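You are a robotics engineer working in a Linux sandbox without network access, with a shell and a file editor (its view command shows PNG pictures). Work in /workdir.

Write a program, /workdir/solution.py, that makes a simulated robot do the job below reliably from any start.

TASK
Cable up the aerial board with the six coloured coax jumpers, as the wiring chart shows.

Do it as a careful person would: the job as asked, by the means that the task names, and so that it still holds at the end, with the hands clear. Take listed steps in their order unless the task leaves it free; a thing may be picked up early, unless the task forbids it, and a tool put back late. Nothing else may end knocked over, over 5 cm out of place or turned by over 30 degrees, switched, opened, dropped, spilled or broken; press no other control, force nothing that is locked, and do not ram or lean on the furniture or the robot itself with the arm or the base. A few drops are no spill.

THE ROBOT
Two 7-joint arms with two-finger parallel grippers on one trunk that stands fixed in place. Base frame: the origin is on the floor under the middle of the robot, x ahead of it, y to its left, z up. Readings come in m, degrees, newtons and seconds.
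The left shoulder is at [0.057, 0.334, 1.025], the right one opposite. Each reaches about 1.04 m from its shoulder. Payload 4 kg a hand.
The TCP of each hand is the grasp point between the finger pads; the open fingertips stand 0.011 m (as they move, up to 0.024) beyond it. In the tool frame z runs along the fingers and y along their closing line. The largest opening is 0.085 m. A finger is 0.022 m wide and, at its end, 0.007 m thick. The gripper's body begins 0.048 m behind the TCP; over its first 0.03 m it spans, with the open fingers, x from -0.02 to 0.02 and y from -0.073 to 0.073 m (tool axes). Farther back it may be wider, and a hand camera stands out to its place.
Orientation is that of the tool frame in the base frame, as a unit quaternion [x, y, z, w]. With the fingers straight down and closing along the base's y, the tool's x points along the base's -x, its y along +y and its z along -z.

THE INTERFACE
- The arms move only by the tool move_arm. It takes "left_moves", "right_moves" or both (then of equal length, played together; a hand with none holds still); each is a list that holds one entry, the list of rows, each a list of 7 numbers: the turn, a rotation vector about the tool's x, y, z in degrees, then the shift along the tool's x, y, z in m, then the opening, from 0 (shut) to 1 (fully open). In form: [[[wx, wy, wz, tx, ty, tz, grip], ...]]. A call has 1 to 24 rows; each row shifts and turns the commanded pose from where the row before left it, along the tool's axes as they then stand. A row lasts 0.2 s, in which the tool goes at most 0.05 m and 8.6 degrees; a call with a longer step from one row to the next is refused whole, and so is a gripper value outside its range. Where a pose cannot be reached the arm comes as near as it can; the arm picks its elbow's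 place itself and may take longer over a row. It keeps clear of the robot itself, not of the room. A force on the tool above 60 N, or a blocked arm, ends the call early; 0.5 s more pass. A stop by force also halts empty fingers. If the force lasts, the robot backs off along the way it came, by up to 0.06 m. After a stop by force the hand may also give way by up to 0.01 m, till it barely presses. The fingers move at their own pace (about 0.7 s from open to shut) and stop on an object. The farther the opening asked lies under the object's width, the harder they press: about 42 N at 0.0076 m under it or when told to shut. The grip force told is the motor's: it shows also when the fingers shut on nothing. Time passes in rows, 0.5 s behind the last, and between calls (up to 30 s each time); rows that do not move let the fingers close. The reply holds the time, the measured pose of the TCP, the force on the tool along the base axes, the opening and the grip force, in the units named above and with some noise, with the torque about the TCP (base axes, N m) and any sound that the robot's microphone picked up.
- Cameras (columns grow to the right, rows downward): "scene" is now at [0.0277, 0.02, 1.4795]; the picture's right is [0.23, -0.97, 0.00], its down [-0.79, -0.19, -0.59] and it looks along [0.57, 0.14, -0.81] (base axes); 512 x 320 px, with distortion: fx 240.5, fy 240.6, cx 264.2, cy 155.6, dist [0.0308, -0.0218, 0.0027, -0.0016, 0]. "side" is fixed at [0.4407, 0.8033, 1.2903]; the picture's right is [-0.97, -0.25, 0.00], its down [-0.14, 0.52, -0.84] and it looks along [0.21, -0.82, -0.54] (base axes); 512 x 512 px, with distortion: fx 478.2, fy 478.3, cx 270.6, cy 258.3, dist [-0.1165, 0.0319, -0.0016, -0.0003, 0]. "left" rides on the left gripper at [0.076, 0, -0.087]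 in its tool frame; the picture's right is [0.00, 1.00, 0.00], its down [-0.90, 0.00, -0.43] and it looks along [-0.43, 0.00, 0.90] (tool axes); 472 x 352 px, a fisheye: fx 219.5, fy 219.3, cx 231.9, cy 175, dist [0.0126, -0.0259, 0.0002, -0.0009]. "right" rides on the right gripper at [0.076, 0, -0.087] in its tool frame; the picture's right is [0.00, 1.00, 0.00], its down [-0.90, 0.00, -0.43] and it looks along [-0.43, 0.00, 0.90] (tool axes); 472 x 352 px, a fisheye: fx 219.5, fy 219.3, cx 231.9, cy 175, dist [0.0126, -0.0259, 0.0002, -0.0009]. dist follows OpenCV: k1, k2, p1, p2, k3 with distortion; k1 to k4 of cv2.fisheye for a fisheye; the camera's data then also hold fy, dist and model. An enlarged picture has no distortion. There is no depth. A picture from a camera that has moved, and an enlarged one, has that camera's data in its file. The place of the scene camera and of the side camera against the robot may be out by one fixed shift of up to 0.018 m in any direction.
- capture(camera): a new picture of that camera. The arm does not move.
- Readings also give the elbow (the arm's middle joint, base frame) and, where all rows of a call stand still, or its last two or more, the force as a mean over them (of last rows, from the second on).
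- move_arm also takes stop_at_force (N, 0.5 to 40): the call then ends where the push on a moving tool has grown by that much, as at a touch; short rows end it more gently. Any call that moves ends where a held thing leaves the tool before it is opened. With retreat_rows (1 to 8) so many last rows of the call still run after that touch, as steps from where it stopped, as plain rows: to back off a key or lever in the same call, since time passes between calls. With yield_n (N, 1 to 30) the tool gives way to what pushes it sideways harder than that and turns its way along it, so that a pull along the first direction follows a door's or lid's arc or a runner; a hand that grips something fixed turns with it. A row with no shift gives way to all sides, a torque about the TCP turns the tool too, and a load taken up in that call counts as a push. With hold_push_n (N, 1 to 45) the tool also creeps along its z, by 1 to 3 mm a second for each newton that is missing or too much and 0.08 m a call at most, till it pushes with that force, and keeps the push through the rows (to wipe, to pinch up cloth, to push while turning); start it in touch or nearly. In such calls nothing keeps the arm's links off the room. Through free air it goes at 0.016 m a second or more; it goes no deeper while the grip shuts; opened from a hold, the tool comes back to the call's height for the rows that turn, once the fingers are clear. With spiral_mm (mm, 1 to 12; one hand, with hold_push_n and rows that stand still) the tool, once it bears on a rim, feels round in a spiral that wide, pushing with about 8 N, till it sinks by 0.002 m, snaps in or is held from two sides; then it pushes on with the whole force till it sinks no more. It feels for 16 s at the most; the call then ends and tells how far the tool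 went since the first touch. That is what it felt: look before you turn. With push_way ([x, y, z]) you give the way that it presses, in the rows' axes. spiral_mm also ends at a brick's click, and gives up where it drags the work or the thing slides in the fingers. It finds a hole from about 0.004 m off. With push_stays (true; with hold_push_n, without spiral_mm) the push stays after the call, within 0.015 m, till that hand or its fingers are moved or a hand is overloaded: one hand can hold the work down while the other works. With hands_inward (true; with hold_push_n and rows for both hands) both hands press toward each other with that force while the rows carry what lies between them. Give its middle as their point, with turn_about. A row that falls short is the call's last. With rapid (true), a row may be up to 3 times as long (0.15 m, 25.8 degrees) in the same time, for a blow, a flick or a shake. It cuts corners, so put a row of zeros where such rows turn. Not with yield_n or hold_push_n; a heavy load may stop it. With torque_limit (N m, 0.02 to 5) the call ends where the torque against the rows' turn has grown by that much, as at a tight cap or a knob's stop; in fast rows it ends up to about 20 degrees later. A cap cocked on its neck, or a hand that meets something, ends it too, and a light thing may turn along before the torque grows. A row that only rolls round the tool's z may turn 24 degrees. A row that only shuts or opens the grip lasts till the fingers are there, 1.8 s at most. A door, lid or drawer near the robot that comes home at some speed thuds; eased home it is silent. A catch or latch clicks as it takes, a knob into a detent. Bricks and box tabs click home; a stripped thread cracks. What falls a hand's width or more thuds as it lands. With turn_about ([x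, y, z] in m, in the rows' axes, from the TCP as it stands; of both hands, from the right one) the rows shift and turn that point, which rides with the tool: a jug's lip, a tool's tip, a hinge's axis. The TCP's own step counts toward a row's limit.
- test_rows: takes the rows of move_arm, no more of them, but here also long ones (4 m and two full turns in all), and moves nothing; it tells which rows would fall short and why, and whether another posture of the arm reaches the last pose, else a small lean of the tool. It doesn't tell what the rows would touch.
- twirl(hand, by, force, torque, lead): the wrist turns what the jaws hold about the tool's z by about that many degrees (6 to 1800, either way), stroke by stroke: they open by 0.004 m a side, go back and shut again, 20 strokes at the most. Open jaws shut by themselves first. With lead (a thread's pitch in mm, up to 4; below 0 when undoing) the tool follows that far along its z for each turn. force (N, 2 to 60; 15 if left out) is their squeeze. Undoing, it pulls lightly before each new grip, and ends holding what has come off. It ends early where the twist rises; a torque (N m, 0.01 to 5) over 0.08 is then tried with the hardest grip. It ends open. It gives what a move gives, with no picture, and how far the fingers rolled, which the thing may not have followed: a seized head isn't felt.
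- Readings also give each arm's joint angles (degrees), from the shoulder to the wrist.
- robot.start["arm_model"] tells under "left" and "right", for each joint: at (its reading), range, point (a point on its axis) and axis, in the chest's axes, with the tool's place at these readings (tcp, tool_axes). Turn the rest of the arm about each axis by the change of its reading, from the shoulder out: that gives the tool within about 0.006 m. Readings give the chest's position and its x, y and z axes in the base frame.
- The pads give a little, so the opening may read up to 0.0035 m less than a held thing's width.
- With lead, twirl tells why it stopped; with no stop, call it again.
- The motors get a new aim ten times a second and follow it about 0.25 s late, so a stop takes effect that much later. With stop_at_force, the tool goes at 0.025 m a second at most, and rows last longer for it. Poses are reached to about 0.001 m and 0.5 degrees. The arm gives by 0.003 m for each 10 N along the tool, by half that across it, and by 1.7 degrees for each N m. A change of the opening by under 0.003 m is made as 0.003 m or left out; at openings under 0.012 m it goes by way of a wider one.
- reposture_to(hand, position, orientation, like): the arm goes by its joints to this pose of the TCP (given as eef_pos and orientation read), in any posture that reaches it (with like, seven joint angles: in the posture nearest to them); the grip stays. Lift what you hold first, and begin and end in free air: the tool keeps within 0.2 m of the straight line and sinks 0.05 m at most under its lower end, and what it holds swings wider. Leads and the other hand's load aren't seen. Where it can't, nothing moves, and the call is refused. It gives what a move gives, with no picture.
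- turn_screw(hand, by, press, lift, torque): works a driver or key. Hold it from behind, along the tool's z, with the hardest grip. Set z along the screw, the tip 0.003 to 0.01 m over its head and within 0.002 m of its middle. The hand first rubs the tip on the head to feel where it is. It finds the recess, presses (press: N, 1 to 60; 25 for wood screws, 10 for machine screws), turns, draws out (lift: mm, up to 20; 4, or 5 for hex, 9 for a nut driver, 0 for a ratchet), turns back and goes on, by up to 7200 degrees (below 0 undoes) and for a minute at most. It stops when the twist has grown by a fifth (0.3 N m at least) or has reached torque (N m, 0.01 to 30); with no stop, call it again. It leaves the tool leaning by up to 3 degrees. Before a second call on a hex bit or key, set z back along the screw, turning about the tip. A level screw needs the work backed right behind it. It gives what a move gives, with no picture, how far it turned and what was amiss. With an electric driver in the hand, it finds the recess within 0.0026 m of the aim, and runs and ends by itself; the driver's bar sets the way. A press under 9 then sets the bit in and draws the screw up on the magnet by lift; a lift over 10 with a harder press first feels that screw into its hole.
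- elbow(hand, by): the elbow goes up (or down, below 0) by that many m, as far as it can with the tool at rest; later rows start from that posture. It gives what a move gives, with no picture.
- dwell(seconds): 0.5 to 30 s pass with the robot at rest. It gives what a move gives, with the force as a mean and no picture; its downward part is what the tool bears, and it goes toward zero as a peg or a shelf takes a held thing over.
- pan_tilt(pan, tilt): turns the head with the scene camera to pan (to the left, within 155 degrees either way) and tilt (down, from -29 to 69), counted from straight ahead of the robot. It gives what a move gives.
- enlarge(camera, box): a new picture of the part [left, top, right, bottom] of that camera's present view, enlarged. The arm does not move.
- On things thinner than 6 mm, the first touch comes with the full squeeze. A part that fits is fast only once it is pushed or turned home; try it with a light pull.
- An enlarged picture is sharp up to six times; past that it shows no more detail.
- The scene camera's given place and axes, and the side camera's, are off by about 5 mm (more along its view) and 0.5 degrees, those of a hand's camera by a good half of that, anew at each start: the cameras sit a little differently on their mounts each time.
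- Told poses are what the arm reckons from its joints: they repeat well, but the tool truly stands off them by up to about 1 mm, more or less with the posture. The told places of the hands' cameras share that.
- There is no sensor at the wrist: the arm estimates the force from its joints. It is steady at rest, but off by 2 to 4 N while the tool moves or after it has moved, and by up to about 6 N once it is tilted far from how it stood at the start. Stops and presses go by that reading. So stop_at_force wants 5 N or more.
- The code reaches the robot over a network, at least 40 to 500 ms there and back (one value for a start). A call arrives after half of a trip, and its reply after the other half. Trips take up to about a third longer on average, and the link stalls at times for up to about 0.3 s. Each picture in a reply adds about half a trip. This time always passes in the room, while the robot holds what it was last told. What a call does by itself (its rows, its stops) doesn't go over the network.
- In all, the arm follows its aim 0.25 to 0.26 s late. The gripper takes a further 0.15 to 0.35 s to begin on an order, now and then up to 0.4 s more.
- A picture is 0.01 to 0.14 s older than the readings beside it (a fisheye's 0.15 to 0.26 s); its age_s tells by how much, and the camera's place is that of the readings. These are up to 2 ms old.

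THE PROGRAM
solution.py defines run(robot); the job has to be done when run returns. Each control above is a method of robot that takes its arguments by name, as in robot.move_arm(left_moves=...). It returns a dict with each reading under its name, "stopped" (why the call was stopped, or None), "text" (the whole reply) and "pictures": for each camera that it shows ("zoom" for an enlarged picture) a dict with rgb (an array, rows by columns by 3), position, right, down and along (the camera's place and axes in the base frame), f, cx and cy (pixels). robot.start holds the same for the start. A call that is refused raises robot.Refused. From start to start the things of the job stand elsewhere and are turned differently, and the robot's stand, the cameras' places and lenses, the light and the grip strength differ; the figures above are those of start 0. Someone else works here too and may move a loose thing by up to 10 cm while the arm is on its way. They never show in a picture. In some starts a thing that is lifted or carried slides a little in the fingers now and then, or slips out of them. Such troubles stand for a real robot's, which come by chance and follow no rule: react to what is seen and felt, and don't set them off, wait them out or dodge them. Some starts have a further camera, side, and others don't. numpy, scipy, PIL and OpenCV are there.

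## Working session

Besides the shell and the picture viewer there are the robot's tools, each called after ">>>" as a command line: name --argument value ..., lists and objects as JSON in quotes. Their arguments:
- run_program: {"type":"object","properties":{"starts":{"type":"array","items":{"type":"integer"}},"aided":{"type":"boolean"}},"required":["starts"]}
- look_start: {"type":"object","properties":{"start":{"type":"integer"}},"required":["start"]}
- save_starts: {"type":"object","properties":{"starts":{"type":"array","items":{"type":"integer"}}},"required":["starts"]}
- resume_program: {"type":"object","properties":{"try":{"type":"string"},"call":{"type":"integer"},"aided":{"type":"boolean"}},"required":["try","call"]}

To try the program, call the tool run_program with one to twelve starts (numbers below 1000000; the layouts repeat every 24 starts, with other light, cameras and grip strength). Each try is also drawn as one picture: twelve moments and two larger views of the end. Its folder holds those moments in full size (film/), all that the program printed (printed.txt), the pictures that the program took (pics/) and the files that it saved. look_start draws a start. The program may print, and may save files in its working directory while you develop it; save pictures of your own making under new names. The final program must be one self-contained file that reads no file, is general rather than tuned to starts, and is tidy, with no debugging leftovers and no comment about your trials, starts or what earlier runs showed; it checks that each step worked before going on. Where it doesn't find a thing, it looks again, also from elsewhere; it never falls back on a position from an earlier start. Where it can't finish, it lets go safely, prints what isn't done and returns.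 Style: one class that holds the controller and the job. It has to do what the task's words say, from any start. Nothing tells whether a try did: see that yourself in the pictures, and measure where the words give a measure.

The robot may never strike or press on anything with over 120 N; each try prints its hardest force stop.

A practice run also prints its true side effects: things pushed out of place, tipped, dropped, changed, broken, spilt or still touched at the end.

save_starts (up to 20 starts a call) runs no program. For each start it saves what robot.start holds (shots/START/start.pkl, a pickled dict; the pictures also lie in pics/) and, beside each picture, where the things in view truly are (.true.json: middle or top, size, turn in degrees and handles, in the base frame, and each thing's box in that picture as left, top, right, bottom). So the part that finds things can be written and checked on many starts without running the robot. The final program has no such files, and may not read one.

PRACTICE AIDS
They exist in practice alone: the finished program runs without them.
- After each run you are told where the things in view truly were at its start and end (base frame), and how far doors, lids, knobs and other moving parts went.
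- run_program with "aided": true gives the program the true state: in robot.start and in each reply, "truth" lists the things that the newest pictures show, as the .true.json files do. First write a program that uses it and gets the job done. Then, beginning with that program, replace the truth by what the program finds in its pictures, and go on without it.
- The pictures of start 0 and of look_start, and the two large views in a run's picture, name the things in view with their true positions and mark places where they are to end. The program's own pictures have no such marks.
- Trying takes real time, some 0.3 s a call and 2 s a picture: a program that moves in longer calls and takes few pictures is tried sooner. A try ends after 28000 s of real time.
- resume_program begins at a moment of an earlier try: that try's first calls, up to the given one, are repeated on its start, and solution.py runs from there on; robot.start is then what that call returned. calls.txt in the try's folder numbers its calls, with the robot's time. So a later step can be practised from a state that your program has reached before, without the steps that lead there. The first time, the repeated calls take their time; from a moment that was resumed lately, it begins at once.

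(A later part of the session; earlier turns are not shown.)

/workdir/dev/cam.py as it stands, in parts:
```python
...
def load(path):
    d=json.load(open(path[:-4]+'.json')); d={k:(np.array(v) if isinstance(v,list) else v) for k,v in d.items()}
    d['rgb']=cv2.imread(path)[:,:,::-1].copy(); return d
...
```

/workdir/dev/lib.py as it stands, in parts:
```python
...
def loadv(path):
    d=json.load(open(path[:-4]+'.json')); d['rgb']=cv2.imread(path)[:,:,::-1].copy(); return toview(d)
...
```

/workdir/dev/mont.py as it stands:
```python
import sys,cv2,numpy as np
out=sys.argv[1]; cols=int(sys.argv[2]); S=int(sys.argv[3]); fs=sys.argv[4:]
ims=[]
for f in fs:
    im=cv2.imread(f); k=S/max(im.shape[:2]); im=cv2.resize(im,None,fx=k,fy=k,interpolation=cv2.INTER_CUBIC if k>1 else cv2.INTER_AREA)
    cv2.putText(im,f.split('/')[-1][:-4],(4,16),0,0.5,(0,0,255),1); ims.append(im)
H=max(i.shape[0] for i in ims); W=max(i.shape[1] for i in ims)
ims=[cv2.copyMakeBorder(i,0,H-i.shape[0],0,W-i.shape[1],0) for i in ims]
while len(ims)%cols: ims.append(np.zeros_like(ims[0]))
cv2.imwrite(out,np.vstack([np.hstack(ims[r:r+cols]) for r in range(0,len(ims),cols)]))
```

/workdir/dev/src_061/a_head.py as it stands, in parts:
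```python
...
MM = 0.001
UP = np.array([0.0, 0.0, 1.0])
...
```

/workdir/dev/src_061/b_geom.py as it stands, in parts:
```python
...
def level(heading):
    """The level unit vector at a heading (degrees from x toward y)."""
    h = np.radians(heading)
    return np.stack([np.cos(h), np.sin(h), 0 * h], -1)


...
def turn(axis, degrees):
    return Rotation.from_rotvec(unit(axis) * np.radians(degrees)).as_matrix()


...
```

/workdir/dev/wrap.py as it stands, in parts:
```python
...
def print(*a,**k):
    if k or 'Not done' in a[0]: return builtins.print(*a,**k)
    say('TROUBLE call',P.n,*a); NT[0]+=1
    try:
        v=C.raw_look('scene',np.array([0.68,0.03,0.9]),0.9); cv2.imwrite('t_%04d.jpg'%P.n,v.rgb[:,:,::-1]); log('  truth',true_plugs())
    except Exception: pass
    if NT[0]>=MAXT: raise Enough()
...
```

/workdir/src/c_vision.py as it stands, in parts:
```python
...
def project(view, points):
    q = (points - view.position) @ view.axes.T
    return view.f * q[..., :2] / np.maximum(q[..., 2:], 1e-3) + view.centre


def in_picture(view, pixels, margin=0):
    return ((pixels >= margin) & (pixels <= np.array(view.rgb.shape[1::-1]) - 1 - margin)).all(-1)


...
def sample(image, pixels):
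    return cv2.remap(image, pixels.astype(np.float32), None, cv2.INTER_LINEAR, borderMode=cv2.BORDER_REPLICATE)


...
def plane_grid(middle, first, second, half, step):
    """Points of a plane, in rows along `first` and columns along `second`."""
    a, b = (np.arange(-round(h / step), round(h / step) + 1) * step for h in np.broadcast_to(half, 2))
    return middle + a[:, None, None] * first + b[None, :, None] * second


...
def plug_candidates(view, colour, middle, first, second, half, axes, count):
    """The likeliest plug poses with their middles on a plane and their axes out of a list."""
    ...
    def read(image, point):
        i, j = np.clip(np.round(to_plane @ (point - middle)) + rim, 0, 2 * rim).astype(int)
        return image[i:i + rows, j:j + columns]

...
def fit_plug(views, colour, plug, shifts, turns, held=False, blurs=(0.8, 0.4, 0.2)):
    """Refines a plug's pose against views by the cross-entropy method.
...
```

>>> run_program --starts '[108,109,110,111,112,113,114,115,116,117,118,119]'

```text
start 108: the program ran to its end; ended at 942 s after 552 calls; force stops 0; side effects: none; picture: runs/061_start108/film.png
truly, at the start (base frame, m): black coax jumper middle [0.566, 0.241, 0.743]; black coax plug middle [0.647, 0.278, 0.747], turned -62.0 degrees; black coax plug middle [0.655, 0.231, 0.747], turned 96.0 degrees; white coax jumper middle [0.824, -0.078, 0.743]; white coax plug middle [0.876, -0.147, 0.747], turned 23.0 degrees; white coax plug middle [0.842, -0.165, 0.747], turned -154.0 degrees; yellow coax jumper middle [0.85, 0.276, 0.743]; yellow coax plug middle [0.762, 0.258, 0.747], turned -96.0 degrees; yellow coax plug middle [0.766, 0.306, 0.747], turned -96.0 degrees; red coax jumper middle [0.47, -0.235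, 0.741]; red coax plug middle [0.553, -0.202, 0.747], turned -84.0 degrees; red coax plug middle [0.558, -0.25, 0.747], turned -84.0 degrees; blue coax jumper middle [0.839, 0.04, 0.743]; blue coax plug middle [0.844, 0.13, 0.747], turned -17.0 degrees; blue coax plug middle [0.89, 0.113, 0.747], turned 158.0 degrees; green coax jumper middle [0.72, -0.267, 0.743]
truly, at the end (base frame, m): black coax jumper middle [0.656, 0.179, 0.881]; black coax plug middle [0.691, 0.153, 0.803], turned 136.0 degrees; black coax plug middle [0.612, 0.159, 0.803], turned 135.0 degrees; white coax jumper middle [0.664, 0.127, 0.854]; white coax plug middle [0.685, 0.082, 0.803], turned 149.0 degrees; white coax plug middle [0.608, 0.108, 0.803], turned -98.0 degrees; yellow coax jumper middle [0.646, 0.055, 0.872]; yellow coax plug middle [0.602, 0.026, 0.803], turned -145.0 degrees; yellow coax plug middle [0.681, 0.022, 0.803], turned -148.0 degrees; red coax jumper middle [0.633, -0.079, 0.883]; red coax plug middle [0.598, -0.028, 0.803], turned -151.0 degrees; red coax plug middle [0.669, -0.133, 0.803], turned -111.0 degrees; blue coax jumper middle [0.63, -0.021, 0.837]; blue coax plug middle [0.594, -0.074, 0.803], turned -144.0 degrees; blue coax plug middle [0.676, -0.046, 0.803], turned -89.0 degrees; green coax jumper middle [0.633, -0.069, 0.839]

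start 109: the program ran to its end; ended at 946 s after 580 calls; force stops 0; side effects: none; picture: runs/061_start109/film.png
truly, at the start (base frame, m): black coax jumper middle [0.511, 0.211, 0.743]; black coax plug middle [0.57, 0.278, 0.747], turned -57.0 degrees; black coax plug middle [0.596, 0.238, 0.747], turned -57.0 degrees; white coax jumper middle [0.854, -0.027, 0.743]; white coax plug middle [0.868, -0.115, 0.747], turned -153.0 degrees; white coax plug middle [0.82, -0.11, 0.747], turned -9.0 degrees; yellow coax jumper middle [0.788, 0.244, 0.743]; yellow coax plug middle [0.711, 0.199, 0.747], turned -78.0 degrees; yellow coax plug middle [0.699, 0.245, 0.747], turned -77.0 degrees; red coax jumper middle [0.562, -0.328, 0.743]; red coax plug middle [0.632, -0.272, 0.747], turned -66.0 degrees; red coax plug middle [0.651, -0.317, 0.747], turned -66.0 degrees; blue coax jumper middle [0.811, 0.078, 0.743]; blue coax plug middle [0.809, 0.168, 0.747], turned -10.0 degrees; blue coax plug middle [0.855, 0.156, 0.747], turned -13.0 degrees; green coax jumper middle [0.879, -0.3, 0.743]
truly, at the end (base frame, m): black coax jumper middle [0.663, 0.087, 0.857]; black coax plug middle [0.623, 0.129, 0.803], turned 40.0 degrees; black coax plug middle [0.702, 0.124, 0.803], turned -157.0 degrees; white coax jumper middle [0.674, 0.085, 0.877]; white coax plug middle [0.62, 0.077, 0.803], turned 152.0 degrees; white coax plug middle [0.698, 0.052, 0.803], turned -142.0 degrees; yellow coax jumper middle [0.666, 0.029, 0.86]; yellow coax plug middle [0.694, -0.008, 0.803], turned 124.0 degrees; yellow coax plug middle [0.615, -0.005, 0.803], turned -80.0 degrees; red coax jumper middle [0.675, -0.09, 0.862]; red coax plug middle [0.686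, -0.163, 0.803], turned 144.0 degrees; red coax plug middle [0.612, -0.059, 0.803], turned -40.0 degrees; blue coax jumper middle [0.645, -0.055, 0.832]; blue coax plug middle [0.61, -0.106, 0.803], turned -165.0 degrees; blue coax plug middle [0.69, -0.076, 0.803], turned -117.0 degrees; green coax jumper middle [0.644, -0.101, 0.839]

start 110: the program ran to its end; ended at 1058 s after 587 calls; force stops 0; side effects: none; picture: runs/061_start110/film.png
truly, at the start (base frame, m): black coax jumper middle [0.485, 0.219, 0.743]; black coax plug middle [0.573, 0.238, 0.747], turned 87.0 degrees; black coax plug middle [0.57, 0.19, 0.747], turned -94.0 degrees; white coax jumper middle [0.782, -0.086, 0.743]; white coax plug middle [0.81, -0.17, 0.747], turned 0.0 degrees; white coax plug middle [0.762, -0.173, 0.747], turned -1.0 degrees; yellow coax jumper middle [0.822, 0.234, 0.743]; yellow coax plug middle [0.732, 0.231, 0.747], turned -106.0 degrees; yellow coax plug middle [0.744, 0.278, 0.747], turned -106.0 degrees; red coax jumper middle [0.542, -0.302, 0.743]; red coax plug middle [0.623, -0.264, 0.747], turned -79.0 degrees; red coax plug middle [0.631, -0.311, 0.747], turned -79.0 degrees; blue coax jumper middle [0.842, -0.047, 0.743]; blue coax plug middle [0.821, 0.04, 0.747], turned 1.0 degrees; blue coax plug middle [0.869, 0.038, 0.747], turned -1.0 degrees; green coax jumper middle [0.897, -0.302, 0.743]
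truly, at the end (base frame, m): black coax jumper middle [0.62, 0.137, 0.881]; black coax plug middle [0.657, 0.113, 0.803], turned 143.0 degrees; black coax plug middle [0.578, 0.111, 0.803], turned 135.0 degrees; white coax jumper middle [0.624, 0.081, 0.833]; white coax plug middle [0.658, 0.041, 0.803], turned -173.0 degrees; white coax plug middle [0.579, 0.059, 0.803], turned -134.0 degrees; yellow coax jumper middle [0.623, 0.012, 0.87]; yellow coax plug middle [0.581, -0.023, 0.803], turned -151.0 degrees; yellow coax plug middle [0.659, -0.019, 0.803], turned -126.0 degrees; red coax jumper middle [0.624, -0.131, 0.884]; red coax plug middle [0.582, -0.077, 0.803], turned -139.0 degrees; red coax plug middle [0.662, -0.175, 0.803], turned -128.0 degrees; blue coax jumper middle [0.614, -0.065, 0.843]; blue coax plug middle [0.582, -0.122, 0.803], turned -147.0 degrees; blue coax plug middle [0.661, -0.087, 0.803], turned -141.0 degrees; green coax jumper middle [0.618, -0.131, 0.861]

start 111: the program ran to its end; ended at 979 s after 590 calls; force stops 0; side effects: none; picture: runs/061_start111/film.png
truly, at the start (base frame, m): black coax jumper middle [0.603, 0.249, 0.743]; black coax plug middle [0.688, 0.276, 0.747], turned -64.0 degrees; black coax plug middle [0.69, 0.228, 0.747], turned 90.0 degrees; white coax jumper middle [0.873, -0.022, 0.743]; white coax plug middle [0.858, -0.11, 0.747], turned -34.0 degrees; white coax plug middle [0.815, -0.088, 0.747], turned 155.0 degrees; yellow coax jumper middle [0.845, 0.277, 0.743]; yellow coax plug middle [0.756, 0.273, 0.747], turned -106.0 degrees; yellow coax plug middle [0.767, 0.32, 0.747], turned -105.0 degrees; red coax jumper middle [0.579, -0.217, 0.743]; red coax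 plug middle [0.669, -0.22, 0.747], turned -106.0 degrees; red coax plug middle [0.655, -0.266, 0.747], turned -106.0 degrees; blue coax jumper middle [0.833, -0.018, 0.744]; blue coax plug middle [0.819, 0.033, 0.747], turned -142.0 degrees; blue coax plug middle [0.856, 0.063, 0.747], turned -137.0 degrees; green coax jumper middle [0.943, -0.252, 0.743]
truly, at the end (base frame, m): black coax jumper middle [0.661, 0.172, 0.881]; black coax plug middle [0.697, 0.149, 0.803], turned 137.0 degrees; black coax plug middle [0.618, 0.147, 0.803], turned 138.0 degrees; white coax jumper middle [0.666, 0.109, 0.822]; white coax plug middle [0.699, 0.077, 0.803], turned -150.0 degrees; white coax plug middle [0.619, 0.095, 0.803], turned -149.0 degrees; yellow coax jumper middle [0.663, 0.047, 0.871]; yellow coax plug middle [0.621, 0.013, 0.803], turned -148.0 degrees; yellow coax plug middle [0.7, 0.017, 0.803], turned -120.0 degrees; red coax jumper middle [0.663, -0.097, 0.883]; red coax plug middle [0.622, -0.041, 0.803], turned -138.0 degrees; red coax plug middle [0.703, -0.139, 0.803], turned -137.0 degrees; blue coax jumper middle [0.692, -0.047, 0.818]; blue coax plug middle [0.702, -0.051, 0.803], turned 66.0 degrees; blue coax plug middle [0.623, -0.087, 0.803], turned 179.0 degrees; green coax jumper middle [0.667, -0.089, 0.874]

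start 112: the program ran to its end; ended at 921 s after 565 calls; force stops 0; side effects: none; picture: runs/061_start112/film.png
truly, at the start (base frame, m): black coax jumper middle [0.548, 0.276, 0.743]; black coax plug middle [0.637, 0.275, 0.747], turned -83.0 degrees; black coax plug middle [0.623, 0.229, 0.747], turned 71.0 degrees; white coax jumper middle [0.819, -0.064, 0.745]; white coax plug middle [0.86, -0.143, 0.747], turned 17.0 degrees; white coax plug middle [0.805, -0.153, 0.747], turned 7.0 degrees; yellow coax jumper middle [0.823, 0.321, 0.743]; yellow coax plug middle [0.751, 0.271, 0.747], turned -70.0 degrees; yellow coax plug middle [0.733, 0.316, 0.747], turned -85.0 degrees; red coax jumper middle [0.594, -0.29, 0.743]; red coax plug middle [0.676, -0.255, 0.747], turned -81.0 degrees; red coax plug middle [0.682, -0.303, 0.747], turned -81.0 degrees; blue coax jumper middle [0.824, -0.025, 0.745]; blue coax plug middle [0.835, 0.065, 0.747], turned 166.0 degrees; blue coax plug middle [0.88, 0.043, 0.747], turned 158.0 degrees; green coax jumper middle [0.884, -0.281, 0.743]
truly, at the end (base frame, m): black coax jumper middle [0.663, 0.166, 0.882]; black coax plug middle [0.699, 0.144, 0.803], turned 133.0 degrees; black coax plug middle [0.62, 0.145, 0.803], turned 138.0 degrees; white coax jumper middle [0.659, 0.083, 0.887]; white coax plug middle [0.62, 0.093, 0.803], turned -136.0 degrees; white coax plug middle [0.699, 0.072, 0.803], turned -98.0 degrees; yellow coax jumper middle [0.658, 0.041, 0.875]; yellow coax plug middle [0.62, 0.011, 0.803], turned -140.0 degrees; yellow coax plug middle [0.699, 0.013, 0.803], turned -131.0 degrees; red coax jumper middle [0.66, -0.1, 0.883]; red coax plug middle [0.62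, -0.043, 0.803], turned -139.0 degrees; red coax plug middle [0.698, -0.143, 0.803], turned -131.0 degrees; blue coax jumper middle [0.652, -0.039, 0.835]; blue coax plug middle [0.698, -0.055, 0.803], turned 169.0 degrees; blue coax plug middle [0.619, -0.089, 0.803], turned -106.0 degrees; green coax jumper middle [0.65, -0.085, 0.85]

start 113: the program ran to its end; ended at 958 s after 587 calls; force stops 0; side effects: none; picture: runs/061_start113/film.png
truly, at the start (base frame, m): black coax jumper middle [0.591, 0.27, 0.743]; black coax plug middle [0.676, 0.296, 0.747], turned -65.0 degrees; black coax plug middle [0.678, 0.248, 0.747], turned 89.0 degrees; white coax jumper middle [0.765, 0.006, 0.743]; white coax plug middle [0.822, -0.062, 0.747], turned -28.0 degrees; white coax plug middle [0.778, -0.082, 0.747], turned 23.0 degrees; yellow coax jumper middle [0.831, 0.319, 0.743]; yellow coax plug middle [0.753, 0.276, 0.747], turned -79.0 degrees; yellow coax plug middle [0.742, 0.322, 0.747], turned -79.0 degrees; red coax jumper middle [0.543, -0.257, 0.743]; red coax plug middle [0.632, -0.245, 0.747], turned -97.0 degrees; red coax plug middle [0.625, -0.293, 0.747], turned -97.0 degrees; blue coax jumper middle [0.866, 0.015, 0.743]; blue coax plug middle [0.794, 0.067, 0.747], turned 43.0 degrees; blue coax plug middle [0.832, 0.097, 0.747], turned 40.0 degrees; green coax jumper middle [0.794, -0.202, 0.743]
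truly, at the end (base frame, m): black coax jumper middle [0.618, 0.192, 0.881]; black coax plug middle [0.655, 0.169, 0.803], turned 139.0 degrees; black coax plug middle [0.576, 0.17, 0.803], turned 137.0 degrees; white coax jumper middle [0.615, 0.111, 0.887]; white coax plug middle [0.576, 0.118, 0.803], turned -135.0 degrees; white coax plug middle [0.655, 0.098, 0.803], turned -99.0 degrees; yellow coax jumper middle [0.617, 0.066, 0.874]; yellow coax plug middle [0.576, 0.036, 0.803], turned -142.0 degrees; yellow coax plug middle [0.655, 0.038, 0.803], turned -131.0 degrees; red coax jumper middle [0.642, -0.044, 0.858]; red coax plug middle [0.655, -0.118, 0.803], turned 155.0 degrees; red coax plug middle [0.576, -0.018, 0.803], turned -40.0 degrees; blue coax jumper middle [0.616, -0.017, 0.825]; blue coax plug middle [0.655, -0.03, 0.803], turned 131.0 degrees; blue coax plug middle [0.576, -0.064, 0.803], turned -107.0 degrees; green coax jumper middle [0.602, -0.066, 0.833]
blue jumper: move_arm was stopped: stopped in row 3 (left hand): the held thing left the tool; the commanded pose is now the measured one

start 114: the program ran to its end; ended at 1211 s after 598 calls; force stops 0; side effects: none; picture: runs/061_start114/film.png
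truly, at the start (base frame, m): black coax jumper middle [0.531, 0.348, 0.743]; black coax plug middle [0.62, 0.338, 0.747], turned -74.0 degrees; black coax plug middle [0.602, 0.293, 0.747], turned 65.0 degrees; white coax jumper middle [0.867, -0.031, 0.743]; white coax plug middle [0.871, -0.12, 0.747], turned -169.0 degrees; white coax plug middle [0.824, -0.109, 0.747], turned -15.0 degrees; yellow coax jumper middle [0.825, 0.282, 0.743]; yellow coax plug middle [0.738, 0.301, 0.747], turned -120.0 degrees; yellow coax plug middle [0.76, 0.343, 0.747], turned -120.0 degrees; red coax jumper middle [0.56, -0.178, 0.743]; red coax plug middle [0.645, -0.151, 0.747], turned -87.0 degrees; red coax plug middle [0.647, -0.199, 0.747], turned -87.0 degrees; blue coax jumper middle [0.807, 0.116, 0.743]; blue coax plug middle [0.811, 0.205, 0.747], turned -18.0 degrees; blue coax plug middle [0.857, 0.19, 0.747], turned -18.0 degrees; green coax jumper middle [0.894, -0.258, 0.743]
truly, at the end (base frame, m): black coax jumper middle [0.662, 0.235, 0.88]; black coax plug middle [0.699, 0.212, 0.803], turned 137.0 degrees; black coax plug middle [0.62, 0.21, 0.803], turned 139.0 degrees; white coax jumper middle [0.681, 0.174, 0.867]; white coax plug middle [0.622, 0.158, 0.803], turned 136.0 degrees; white coax plug middle [0.701, 0.139, 0.803], turned -142.0 degrees; yellow coax jumper middle [0.671, 0.115, 0.853]; yellow coax plug middle [0.703, 0.08, 0.803], turned 153.0 degrees; yellow coax plug middle [0.624, 0.076, 0.803], turned -87.0 degrees; red coax jumper middle [0.666, -0.034, 0.883]; red coax plug middle [0.625, 0.022, 0.803], turned -138.0 degrees; red coax plug middle [0.707, -0.076, 0.803], turned -128.0 degrees; blue coax jumper middle [0.656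, 0.031, 0.836]; blue coax plug middle [0.626, -0.025, 0.803], turned -138.0 degrees; blue coax plug middle [0.705, 0.012, 0.803], turned -96.0 degrees; green coax jumper middle [0.669, -0.024, 0.874]

start 115: the program ran to its end; ended at 991 s after 595 calls; force stops 0; side effects: none; picture: runs/061_start115/film.png
truly, at the start (base frame, m): black coax jumper middle [0.524, 0.267, 0.743]; black coax plug middle [0.593, 0.324, 0.747], turned -62.0 degrees; black coax plug middle [0.613, 0.28, 0.747], turned -64.0 degrees; white coax jumper middle [0.818, -0.089, 0.743]; white coax plug middle [0.854, -0.17, 0.747], turned -160.0 degrees; white coax plug middle [0.807, -0.177, 0.747], turned 6.0 degrees; yellow coax jumper middle [0.86, 0.277, 0.743]; yellow coax plug middle [0.776, 0.248, 0.747], turned -89.0 degrees; yellow coax plug middle [0.773, 0.296, 0.747], turned -89.0 degrees; red coax jumper middle [0.531, -0.304, 0.743]; red coax plug middle [0.593, -0.24, 0.747], turned -58.0 degrees; red coax plug middle [0.617, -0.281, 0.747], turned -59.0 degrees; blue coax jumper middle [0.783, -0.001, 0.743]; blue coax plug middle [0.817, 0.082, 0.747], turned -38.0 degrees; blue coax plug middle [0.855, 0.053, 0.747], turned -37.0 degrees; green coax jumper middle [0.812, -0.254, 0.743]
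truly, at the end (base frame, m): black coax jumper middle [0.644, 0.137, 0.869]; black coax plug middle [0.599, 0.17, 0.803], turned 42.0 degrees; black coax plug middle [0.679, 0.172, 0.803], turned -152.0 degrees; white coax jumper middle [0.647, 0.119, 0.886]; white coax plug middle [0.601, 0.118, 0.803], turned 166.0 degrees; white coax plug middle [0.681, 0.101, 0.803], turned -131.0 degrees; yellow coax jumper middle [0.644, 0.068, 0.874]; yellow coax plug middle [0.604, 0.036, 0.803], turned -138.0 degrees; yellow coax plug middle [0.683, 0.041, 0.803], turned -138.0 degrees; red coax jumper middle [0.646, -0.075, 0.883]; red coax plug middle [0.606, -0.018, 0.803], turned -135.0 degrees; red coax plug middle [0.689, -0.115, 0.803], turned -133.0 degrees; blue coax jumper middle [0.645, -0.077, 0.85]; blue coax plug middle [0.608, -0.064, 0.803], turned -177.0 degrees; blue coax plug middle [0.686, -0.027, 0.803], turned -157.0 degrees; green coax jumper middle [0.652, -0.074, 0.882]

start 116: the program ran to its end; ended at 964 s after 583 calls; force stops 0; side effects: none; picture: runs/061_start116/film.png
truly, at the start (base frame, m): black coax jumper middle [0.486, 0.28, 0.743]; black coax plug middle [0.575, 0.287, 0.747], turned 79.0 degrees; black coax plug middle [0.566, 0.24, 0.747], turned 80.0 degrees; white coax jumper middle [0.826, -0.11, 0.743]; white coax plug middle [0.852, -0.195, 0.747], turned -155.0 degrees; white coax plug middle [0.804, -0.196, 0.747], turned -1.0 degrees; yellow coax jumper middle [0.888, 0.254, 0.743]; yellow coax plug middle [0.799, 0.242, 0.747], turned -100.0 degrees; yellow coax plug middle [0.806, 0.29, 0.747], turned -100.0 degrees; red coax jumper middle [0.528, -0.303, 0.743]; red coax plug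 middle [0.615, -0.28, 0.747], turned 86.0 degrees; red coax plug middle [0.614, -0.328, 0.747], turned -90.0 degrees; blue coax jumper middle [0.769, 0.166, 0.743]; blue coax plug middle [0.691, 0.216, 0.747], turned -149.0 degrees; blue coax plug middle [0.732, 0.241, 0.747], turned 33.0 degrees; green coax jumper middle [0.765, -0.314, 0.743]
truly, at the end (base frame, m): black coax jumper middle [0.647, 0.138, 0.883]; black coax plug middle [0.681, 0.117, 0.803], turned 136.0 degrees; black coax plug middle [0.602, 0.121, 0.803], turned 137.0 degrees; white coax jumper middle [0.654, 0.079, 0.876]; white coax plug middle [0.599, 0.069, 0.803], turned 145.0 degrees; white coax plug middle [0.677, 0.045, 0.803], turned -134.0 degrees; yellow coax jumper middle [0.639, 0.019, 0.87]; yellow coax plug middle [0.595, -0.013, 0.803], turned -148.0 degrees; yellow coax plug middle [0.674, -0.015, 0.803], turned -138.0 degrees; red coax jumper middle [0.655, -0.097, 0.864]; red coax plug middle [0.666, -0.17, 0.803], turned 137.0 degrees; red coax plug middle [0.593, -0.067, 0.803], turned -35.0 degrees; blue coax jumper middle [0.622, -0.06, 0.844]; blue coax plug middle [0.671, -0.083, 0.803], turned 127.0 degrees; blue coax plug middle [0.59, -0.113, 0.803], turned -59.0 degrees; green coax jumper middle [0.629, -0.126, 0.882]

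start 117: the program ran to its end; ended at 996 s after 547 calls; force stops 0; side effects: none; picture: runs/061_start117/film.png
truly, at the start (base frame, m): black coax jumper middle [0.546, 0.362, 0.743]; black coax plug middle [0.609, 0.424, 0.747], turned -38.0 degrees; black coax plug middle [0.633, 0.382, 0.747], turned 116.0 degrees; white coax jumper middle [0.857, -0.003, 0.743]; white coax plug middle [0.876, -0.09, 0.747], turned -160.0 degrees; white coax plug middle [0.828, -0.087, 0.747], turned -6.0 degrees; yellow coax jumper middle [0.847, 0.347, 0.743]; yellow coax plug middle [0.759, 0.361, 0.747], turned -117.0 degrees; yellow coax plug middle [0.779, 0.405, 0.747], turned -117.0 degrees; red coax jumper middle [0.527, -0.216, 0.743]; red coax plug middle [0.602, -0.167, 0.747], turned -68.0 degrees; red coax plug middle [0.617, -0.213, 0.747], turned -72.0 degrees; blue coax jumper middle [0.898, 0.132, 0.743]; blue coax plug middle [0.848, 0.206, 0.747], turned 23.0 degrees; blue coax plug middle [0.894, 0.221, 0.747], turned 20.0 degrees; green coax jumper middle [0.779, -0.225, 0.743]
truly, at the end (base frame, m): black coax jumper middle [0.63, 0.171, 0.853]; black coax plug middle [0.587, 0.212, 0.803], turned 40.0 degrees; black coax plug middle [0.666, 0.211, 0.803], turned -150.0 degrees; white coax jumper middle [0.642, 0.185, 0.848]; white coax plug middle [0.665, 0.139, 0.803], turned 143.0 degrees; white coax plug middle [0.586, 0.161, 0.803], turned -81.0 degrees; yellow coax jumper middle [0.634, 0.115, 0.856]; yellow coax plug middle [0.663, 0.079, 0.803], turned 137.0 degrees; yellow coax plug middle [0.584, 0.079, 0.803], turned -104.0 degrees; red coax jumper middle [0.623, -0.032, 0.883]; red coax plug middle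 [0.583, 0.025, 0.803], turned -138.0 degrees; red coax plug middle [0.66, -0.076, 0.803], turned -133.0 degrees; blue coax jumper middle [0.616, 0.034, 0.845]; blue coax plug middle [0.582, -0.021, 0.803], turned -150.0 degrees; blue coax plug middle [0.662, 0.011, 0.803], turned -138.0 degrees; green coax jumper middle [0.619, -0.017, 0.835]

start 118: the program ran to its end; ended at 3295 s after 2131 calls; force stops 0; side effects: none; picture: runs/061_start118/film.png
truly, at the start (base frame, m): black coax jumper middle [0.593, 0.403, 0.743]; black coax plug middle [0.682, 0.409, 0.747], turned -79.0 degrees; black coax plug middle [0.672, 0.362, 0.747], turned 75.0 degrees; white coax jumper middle [0.851, -0.01, 0.743]; white coax plug middle [0.883, -0.093, 0.747], turned -172.0 degrees; white coax plug middle [0.836, -0.098, 0.747], turned 87.0 degrees; yellow coax jumper middle [0.9, 0.351, 0.743]; yellow coax plug middle [0.817, 0.317, 0.747], turned -85.0 degrees; yellow coax plug middle [0.812, 0.364, 0.747], turned -85.0 degrees; red coax jumper middle [0.589, -0.185, 0.743]; red coax plug middle [0.659, -0.13, 0.747], turned -65.0 degrees; red coax plug middle [0.678, -0.174, 0.747], turned -66.0 degrees; blue coax jumper middle [0.765, 0.082, 0.743]; blue coax plug middle [0.795, 0.166, 0.747], turned -29.0 degrees; blue coax plug middle [0.834, 0.138, 0.747], turned -35.0 degrees; green coax jumper middle [0.822, -0.109, 0.743]
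truly, at the end (base frame, m): black coax jumper middle [0.648, 0.206, 0.852]; black coax plug middle [0.606, 0.248, 0.803], turned 33.0 degrees; black coax plug middle [0.686, 0.246, 0.803], turned -150.0 degrees; white coax jumper middle [0.79, -0.058, 0.743]; white coax plug middle [0.883, -0.099, 0.747], turned 51.0 degrees; white coax plug middle [0.776, -0.16, 0.747], turned -173.0 degrees; yellow coax jumper middle [0.652, 0.15, 0.856]; yellow coax plug middle [0.682, 0.114, 0.803], turned 136.0 degrees; yellow coax plug middle [0.603, 0.115, 0.803], turned -110.0 degrees; red coax jumper middle [0.662, 0.029, 0.869]; red coax plug middle [0.677, -0.042, 0.803], turned 145.0 degrees; red coax plug middle [0.601, 0.06, 0.803], turned -35.0 degrees; blue coax jumper middle [0.641, 0.064, 0.839]; blue coax plug middle [0.68, 0.046, 0.803], turned 151.0 degrees; blue coax plug middle [0.6, 0.014, 0.803], turned -105.0 degrees; green coax jumper middle [0.633, 0.024, 0.855]
white jumper: the jumper was not found
white jumper: the jumper was not found
white jumper: the plug no longer lies where it was seen
white jumper: the jumper was not found
white jumper: the jumper was not found
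white jumper: the jumper was not found
white jumper: the jumper was not found
white jumper: the jumper was not found
white jumper: the plug no longer lies where it was seen
white jumper: the plug no longer lies where it was seen
white jumper: the jumper was not found
white jumper: a hand fell short of its goal
white jumper: a hand fell short of its goal
white jumper: a hand fell short of its goal
white jumper: a hand fell short of its goal
white jumper: the plug no longer lies where it was seen
white jumper: a hand fell short of its goal
white jumper: the jumper was not found
white jumper: the jumper was not found
white jumper: the jumper was not found
white jumper: the jumper was not found
white jumper: the jumper was not found
white jumper: the jumper was not found
white jumper: the jumper was not found
white jumper: the jumper was not found
white jumper: the jumper was not found
white jumper: the jumper was not found
white jumper: the jumper was not found
white jumper: the jumper was not found
white jumper: the jumper was not found
white jumper: the jumper was not found
white jumper: the jumper was not found
white jumper: the jumper was not found
white jumper: the jumper was not found
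white jumper: the jumper was not found
white jumper: the jumper was not found
white jumper: the jumper was not found
white jumper: the jumper was not found
white jumper: the jumper was not found
white jumper: the jumper was not found
white jumper: the jumper was not found
white jumper: the jumper was not found
white jumper: the jumper was not found
white jumper: the jumper was not found
white jumper: the jumper was not found
white jumper: the jumper was not found
white jumper: the jumper was not found
white jumper: the jumper was not found
Not done: the white jumper from AMPLIFIER IN to FILTER OUT.

start 119: the program ran to its end; ended at 1060 s after 622 calls; force stops 0; side effects: none; picture: runs/061_start119/film.png
truly, at the start (base frame, m): black coax jumper middle [0.546, 0.262, 0.743]; black coax plug middle [0.611, 0.324, 0.747], turned -38.0 degrees; black coax plug middle [0.633, 0.281, 0.747], turned 116.0 degrees; white coax jumper middle [0.804, -0.012, 0.745]; white coax plug middle [0.844, -0.09, 0.747], turned 25.0 degrees; white coax plug middle [0.803, -0.102, 0.747], turned 14.0 degrees; yellow coax jumper middle [0.79, 0.271, 0.743]; yellow coax plug middle [0.728, 0.207, 0.747], turned -62.0 degrees; yellow coax plug middle [0.704, 0.249, 0.747], turned -62.0 degrees; red coax jumper middle [0.577, -0.256, 0.743]; red coax plug middle [0.665, -0.271, 0.747], turned -114.0 degrees; red coax plug middle [0.645, -0.314, 0.747], turned -114.0 degrees; blue coax jumper middle [0.836, 0.066, 0.746]; blue coax plug middle [0.827, 0.151, 0.747], turned 178.0 degrees; blue coax plug middle [0.863, 0.152, 0.747], turned 176.0 degrees; green coax jumper middle [0.915, -0.191, 0.743]
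truly, at the end (base frame, m): black coax jumper middle [0.666, 0.1, 0.873]; black coax plug middle [0.623, 0.131, 0.803], turned 38.0 degrees; black coax plug middle [0.703, 0.131, 0.803], turned -150.0 degrees; white coax jumper middle [0.666, 0.077, 0.885]; white coax plug middle [0.623, 0.08, 0.803], turned -133.0 degrees; white coax plug middle [0.702, 0.059, 0.803], turned -84.0 degrees; yellow coax jumper middle [0.671, 0.033, 0.858]; yellow coax plug middle [0.701, -0.001, 0.803], turned 130.0 degrees; yellow coax plug middle [0.622, -0.002, 0.803], turned -96.0 degrees; red coax jumper middle [0.661, -0.114, 0.883]; red coax plug middle [0.622, -0.056, 0.803], turned -137.0 degrees; red coax plug middle [0.701, -0.157, 0.803], turned -138.0 degrees; blue coax jumper middle [0.666, -0.12, 0.824]; blue coax plug middle [0.622, -0.103, 0.803], turned -32.0 degrees; blue coax plug middle [0.7, -0.07, 0.803], turned 130.0 degrees; green coax jumper middle [0.666, -0.101, 0.872]
```

```bash
cd /workdir; ls runs/061_start118/pics | wc -l; ls runs/061_start118/pics/*.png | sed 's|.*/||' | head -90 | tr '\n' ' '; echo; sed -n '112,150p' runs/061_start118/calls.txt | awk '{printf "%s:%s ",$1,substr($4,1,4)}'; grep -h "  lying" runs/043_start46/log.txt | sed -n '3,12p' | cut -c1-110
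```

```text
1588
000_left.png 000_right.png 000_scene.png 000_side.png 005_scene.png 006_zoom.png 007_zoom.png 008_zoom.png 009_zoom.png 010_zoom.png 011_zoom.png 015_zoom.png 019_zoom.png 023_zoom.png 027_zoom.png 030_zoom.png 037_zoom.png 041_zoom.png 045_zoom.png 049_zoom.png 053_zoom.png 056_zoom.png 058_zoom.png 059_zoom.png 060_zoom.png 061_zoom.png 062_zoom.png 063_zoom.png 064_zoom.png 068_zoom.png 071_zoom.png 075_zoom.png 078_zoom.png 084_zoom.png 087_zoom.png 091_zoom.png 097_zoom.png 1002_zoom.png 1005_zoom.png 1014_zoom.png 1015_zoom.png 1016_zoom.png 1017_zoom.png 1018_zoom.png 1019_zoom.png 1020_zoom.png 1024_zoom.png 1036_zoom.png 1037_zoom.png 1039_zoom.png 1040_zoom.png 1042_zoom.png 1044_zoom.png 1054_zoom.png 1055_zoom.png 1057_zoom.png 1058_zoom.png 1060_zoom.png 1062_zoom.png 1069_zoom.png 1071_zoom.png 1081_zoom.png 1083_zoom.png 1096_zoom.png 1097_zoom.png 1098_zoom.png 1099_zoom.png 1100_zoom.png 1101_zoom.png 1102_zoom.png 1107_zoom.png 1120_zoom.png 1121_zoom.png 1123_zoom.png 1124_zoom.png 1126_zoom.png 1128_zoom.png 112_zoom.png 1137_zoom.png 1138_zoom.png 113_zoom.png 1140_zoom.png 1141_zoom.png 1143_zoom.png 1145_zoom.png 1152_zoom.png 1154_zoom.png 115_zoom.png 116_zoom.png 1177_zoom.png 
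112:enla 113:move 114:enla 115:move 116:enla 117:move 118:move 119:move 120:move 121:enla 122:move 123:enla 124:move 125:move 126:move 127:move 128:move 129:move 130:move 131:move 132:move 133:move 134:move 135:enla 136:move 137:enla 138:move 139:move 140:move 141:move 142:move 143:move 144:move 145:move 146:move 147:move 148:move 149:move 150:move 53 89   lying [0.6812 0.4071 0.747 ] -13 0.56 err [-0.8 -1.9  0. ] tilt 90
53 89   lying [0.6708 0.3605 0.747 ] -13 0.54 err [-1.2 -1.5  0. ] tilt 90
57 108   lying [0.6695 0.3596 0.747 ] -12 0.49 err [-2.5 -2.4  0. ] tilt 90
138 231   lying [ 0.8793 -0.0943  0.747 ] -84 0.53 err [-3.7 -1.3  0. ] tilt 90
138 231   lying [ 0.8321 -0.0997  0.747 ] -85 0.53 err [-3.9 -1.7  0. ] tilt 90
142 248   lying [ 0.8333 -0.0987  0.747 ] -84 0.53 err [-2.7 -0.7  0. ] tilt 90
219 367   lying [0.8111 0.362  0.747 ] -174 0.43 err [-0.9 -2.   0. ] tilt 90
219 367   lying [0.8166 0.3145 0.747 ] -174 0.35 err [-0.4 -2.5  0. ] tilt 90
219 367   lying [0.8162 0.3144 0.747 ] -173 0.37 err [-0.8 -2.6  0. ] tilt 90
223 378   lying [0.8103 0.3637 0.747 ] -173 0.41 err [-1.7 -0.3  0. ] tilt 90
```

```bash
cd /workdir; ls runs/061_start118/pics/*.png | sed 's|.*/||; s|_zoom.png||' | sort -n | awk '$1>130 && $1<300' | tr '\n' ' '; echo; sed -n '150,260p' runs/061_start118/calls.txt | awk '{printf "%s:%s ",$1,substr($4,1,3)}' | cut -c1-700
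```

```text
131 134 135 137 139 145 147 160 162 184 185 186 187 188 189 190 194 197 200 203 208 211 214 220 221 222 223 224 225 226 229 232 236 239 243 246 250 259 260 261 262 263 264 265 269 272 275 278 283 286 289 295 
150:mov 151:mov 152:mov 153:rep 154:mov 155:rep 156:enl 157:enl 158:enl 159:enl 160:enl 161:enl 162:enl 163:rep 164:dwe 165:enl 166:rep 167:dwe 168:enl 169:rep 170:dwe 171:enl 172:rep 173:dwe 174:enl 175:rep 176:rep 177:dwe 178:enl 179:rep 180:dwe 181:enl 182:rep 183:dwe 184:enl 185:rep 186:dwe 187:mov 188:mov 189:enl 190:enl 191:enl 192:enl 193:enl 194:enl 195:enl 196:rep 197:dwe 198:enl 199:rep 200:dwe 201:enl 202:rep 203:dwe 204:enl 205:rep 206:dwe 207:enl 208:rep 209:rep 210:dwe 211:enl 212:rep 213:dwe 214:enl 215:rep 216:dwe 217:enl 218:rep 219:dwe 220:mov 221:mov 222:mov 223:mov 224:mov 225:mov 226:enl 227:enl 228:enl 229:enl 230:enl 231:enl 232:enl 233:rep 234:dwe 235:enl 236:rep 237:
```

```bash
cd /workdir/runs/061_start118/pics; python /workdir/dev/mont.py /tmp/m.png 3 560 184_zoom.png 189_zoom.png 190_zoom.png 203_zoom.png 211_zoom.png 214_zoom.png; python -c "
import cv2
for n in (184,189,203): print(cv2.imread('%d_zoom.png'%n).shape)"
```

```text
(320, 512, 3)
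(320, 512, 3)
(472, 472, 3)
```

View /tmp/m.png

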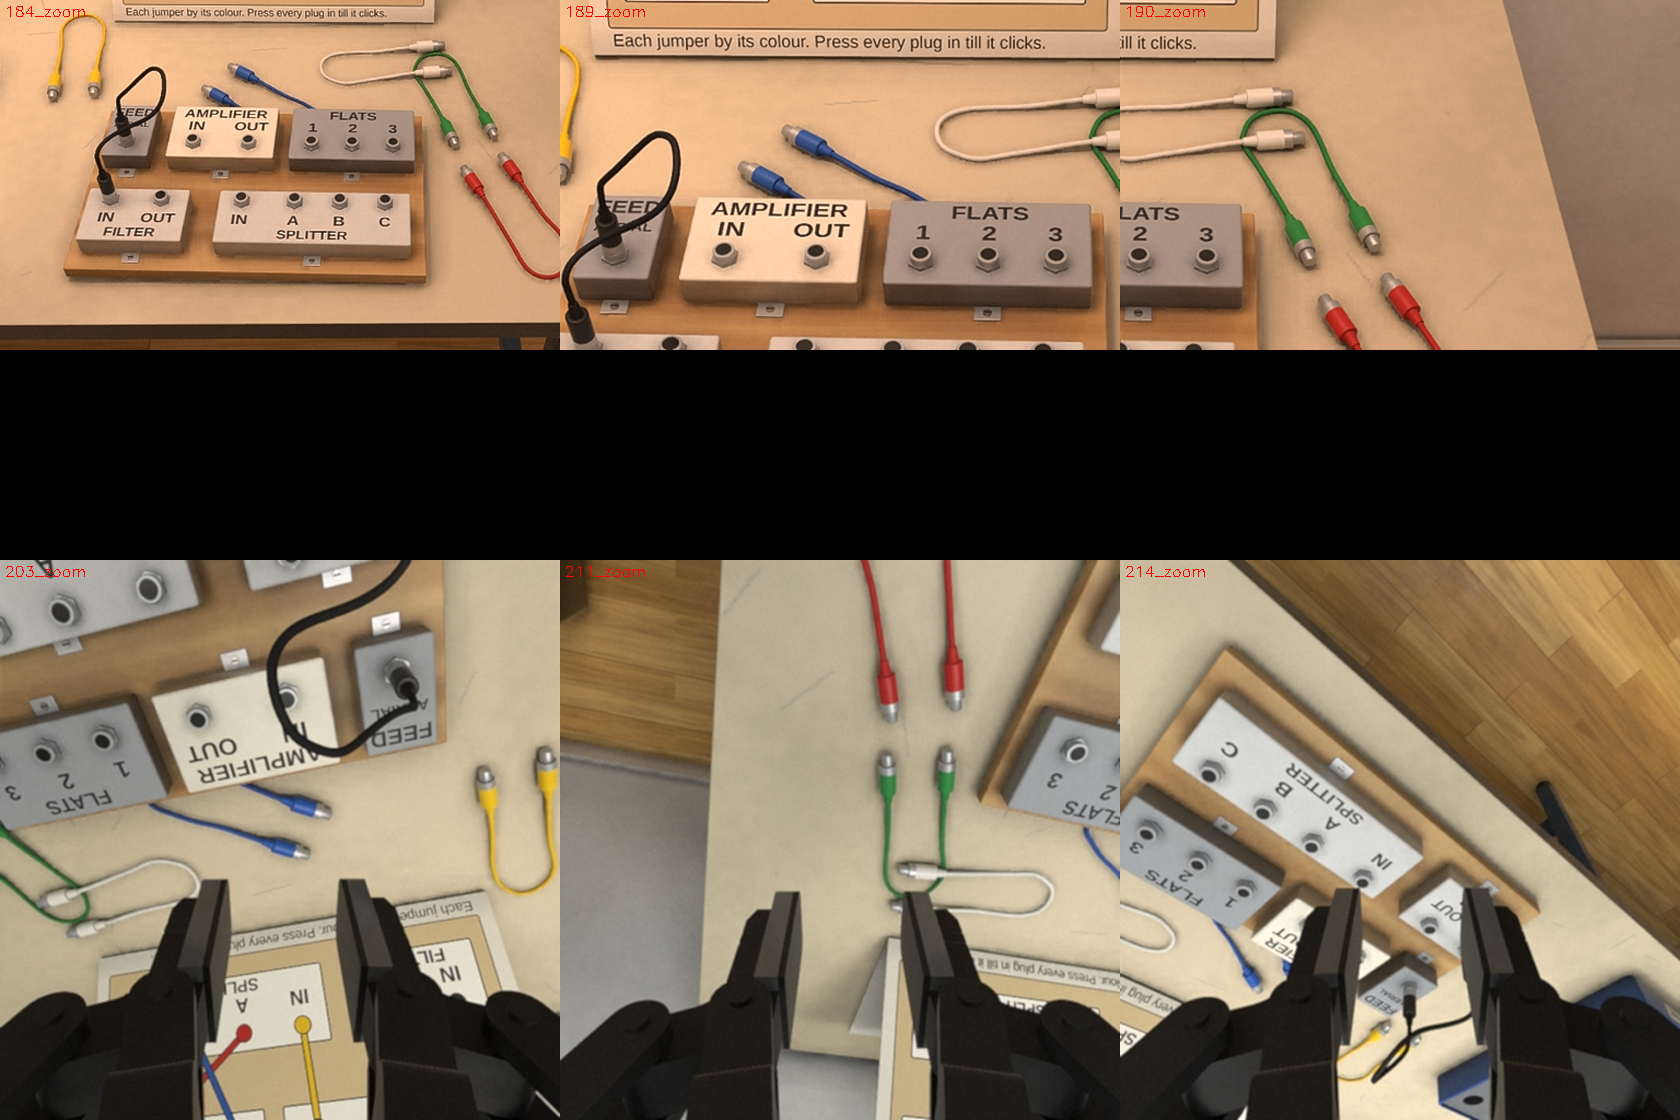

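```bash
cd /workdir; cat > dev/t_cast.py <<'E'
exec(open('/workdir/dev/lib.py').read())
def tops(view,board):
    out=[]
    for x,y in ((-30,-70),(100,-110),(100,30)):
        g=plane_grid(board[:3]+turn(UP,board[3])@[x,y,-8]*MM,level(board[3]),level(board[3]+90),(0.015,0.04),2*MM)
        px=project(view,g)
        out.append(np.median(sample(view.rgb,px)[in_picture(view,px)],0))
    return out
if __name__=='__main__':
    R=[]
    for d in sorted(glob.glob('/workdir/runs/04[237]_start*')+glob.glob('/workdir/runs/052_start*')):
        st,n=pickle.load(open(sorted(glob.glob(d+'/s_*.pkl'))[0],'rb'))
        D=pickle.load(open([f for f in sorted(glob.glob(d+'/v_*.pkl')) if int(f[-8:-4])>n][0],'rb'))
        t=tops(Record(**D['view']),st['board']); R.append(t)
    R=np.array(R); L=np.log(R+12); 
    for k in range(3):
        print(k,'bright',np.percentile(R[:,k].max(1),[0,10,50,90,100]),'r-g',np.percentile(L[:,k,0]-L[:,k,1],[0,10,50,90,100]),'b-g',np.percentile(L[:,k,2]-L[:,k,1],[0,10,50,90,100]))
    b=np.array([0.6025,0.115,0.791,-2.3]); P='/workdir/runs/061_start118/pics/%d_zoom.png'
    print(tops(loadv(P%184),b),tops(loadv(P%203),b))
    for n in (189,190,203,211):
        v=loadv(P%n); m=np.array([0.86,-0.095,0.747])
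        g=plug_candidates(v,'white',m,level(0),level(90),0.05,level(np.arange(0.,360,10)),3)
        print(n,[(p.middle[:2].round(3),round(q.score,2),round(p.score,2)) for q in g for p in [fit_plug([v],'white',q,2*MM*level(np.array([0,90])),0.1*UP,blurs=(0.8,0.4))]])
E
python dev/t_cast.py
```

```text
0 bright [175.  194.5 217.  238.  254. ] r-g [-0.072 -0.05  -0.019  0.017  0.084] b-g [-0.076 -0.049  0.005  0.036  0.043]
1 bright [136.  149.5 173.  191.  214. ] r-g [-0.088 -0.064 -0.035  0.005  0.07 ] b-g [-0.051 -0.024  0.038  0.068  0.075]
2 bright [194.  217.  235.  253.5 254. ] r-g [-0.05  -0.025  0.     0.023  0.106] b-g [-0.136 -0.095 -0.036 -0.006  0.   ]
[array([224., 188., 164.]), array([165., 140., 125.]), array([252., 207., 169.])] [array([176., 174., 167.]), array([140., 141., 139.]), array([216., 209., 188.])]
189 [(array([ 0.904, -0.072]), 0.19, 0.18), (array([ 0.854, -0.079]), 0.18, 0.18), (array([ 0.854, -0.073]), 0.18, 0.18)]
190 [(array([ 0.905, -0.074]), 0.34, 0.29), (array([ 0.855, -0.08 ]), 0.33, 0.28), (array([ 0.854, -0.073]), 0.29, 0.19)]
203 [(array([ 0.884, -0.093]), 0.5, 0.45), (array([ 0.836, -0.099]), 0.5, 0.45), (array([ 0.836, -0.093]), 0.46, 0.33)]
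211 [(array([ 0.84 , -0.096]), 0.48, 0.41), (array([ 0.839, -0.089]), 0.43, 0.35), (array([ 0.839, -0.095]), 0.42, 0.3)]
```

```bash
cd /workdir; cat > dev/t_cast2.py <<'E'
exec(open('/workdir/dev/lib.py').read())
R={'left':[],'right':[]}; S=[]
for d in sorted(glob.glob('/workdir/runs/04[237]_start*')+glob.glob('/workdir/runs/052_start*')):
    st,n=pickle.load(open(sorted(glob.glob(d+'/s_*.pkl'))[0],'rb')); b=st['board']
    fs=sorted(glob.glob(d+'/pics/0[1-5]?_zoom.png')); vs=[loadv(f) for f in fs]; vs=[v for v in vs if v.rgb.shape[0]==v.rgb.shape[1]][:10]
    g=plane_grid(b[:3]+turn(UP,b[3])@[-30,-70,-8]*MM,level(b[3]),level(b[3]+90),(0.015,0.08),2*MM)
    for h,V in (('left',vs[:5]),('right',vs[5:])):
        c=np.array([np.median(sample(v.rgb,project(v,g))[in_picture(v,project(v,g))],0) for v in V])
        R[h].append(np.median(c,0)); S.append(c)
for h in R:
    r=np.array(R[h]); L=np.log(r+12); q=[0,10,50,90,100]
    print(h,np.percentile(r.max(1),q),'r-g',np.percentile(L[:,0]-L[:,1],q),'b-g',np.percentile(L[:,2]-L[:,1],q))
print(S[0],S[7],S[21],sep='\n')
E
python dev/t_cast2.py 2>&1 | tail -20; sed -n 1,40p dev/t_scene.py | cut -c1-200; ls shots | wc -l
```

```text
left [164.  178.  203.  227.5 254. ] r-g [-0.081 -0.062 -0.024  0.027  0.061] b-g [-0.067 -0.037  0.002  0.042  0.059]
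right [158.  173.5 196.5 222.5 240. ] r-g [-0.068 -0.052 -0.014  0.016  0.049] b-g [-0.085 -0.032  0.005  0.029  0.045]
[[190. 195. 190.]
 [170. 174. 170.]
 [177. 181. 176.]
 [180. 184. 180.]
 [187. 192. 187.]]
[[216. 217. 220.]
 [184. 185. 188.]
 [177. 178. 181.]
 [204. 205. 208.]
 [230. 230. 233.]]
[[254. 254. 254.]
 [222. 224. 220.]
 [228. 230. 227.]
 [236. 238. 235.]
 [252. 252. 251.]]
exec(open('/workdir/dev/lib.py').read())
ims=[]
for s in range(12):
    V=[loadv(f) for f in sorted(glob.glob(f'runs/012_start{s}/pics/*zoom.png'))]
    t=time.time()
    b,fit=match_board(V,np.array([0.65,0.03,TABLE_Z+SOCKET_HEIGHT,0]),(0.15,0.2),np.arange(-20,21,1.0))
    P=socket_places(b); n=[spot_mouths(v,P,0.005) for v in V]
    print(s,b,round(fit,2),len({i for x in n for i,_ in x}),'%.1fs'%(time.time()-t))
    out=[]
    for col in WIRING:
        t=time.time(); found=[]
        for v in V:
            d=unit(np.append((np.array([255.5,159.5])-v.centre)/v.f,1)@v.axes); mid=v.position+d*(0.747-v.position[2])/d[2]
            for c in plug_candidates(v,col,mid,level(0),level(90),(0.19,0.22),level(np.arange(0,360,10.)),4): c.view=v; found.append(c)
        found.sort(key=lambda c:-c.score); keep=[]
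        for c in found[:8]:
            p=fit_plug([c.view],col,c,[level(0)*.002,level(90)*.002],[UP*0.1],blurs=(0.8,0.4)); p.view=c.view; p.c=c.score; keep.append(p)
        keep.sort(key=lambda c:-c.score); res=[]
        for p in keep:
            if all(np.linalg.norm(p.middle-q.middle)>0.012 for q in res): res.append(p)
        out.append(col+' '+' '.join('%.2f/%.2f'%(p.c,p.score) for p in res[:3]))
        ims+=[draw(p.view,[p],0.035,128) for p in res[:3]] if col=="white" else []
    print('   ',' | '.join(out),'%.1fs'%(time.time()-t))
sheet(ims,12)
24
```

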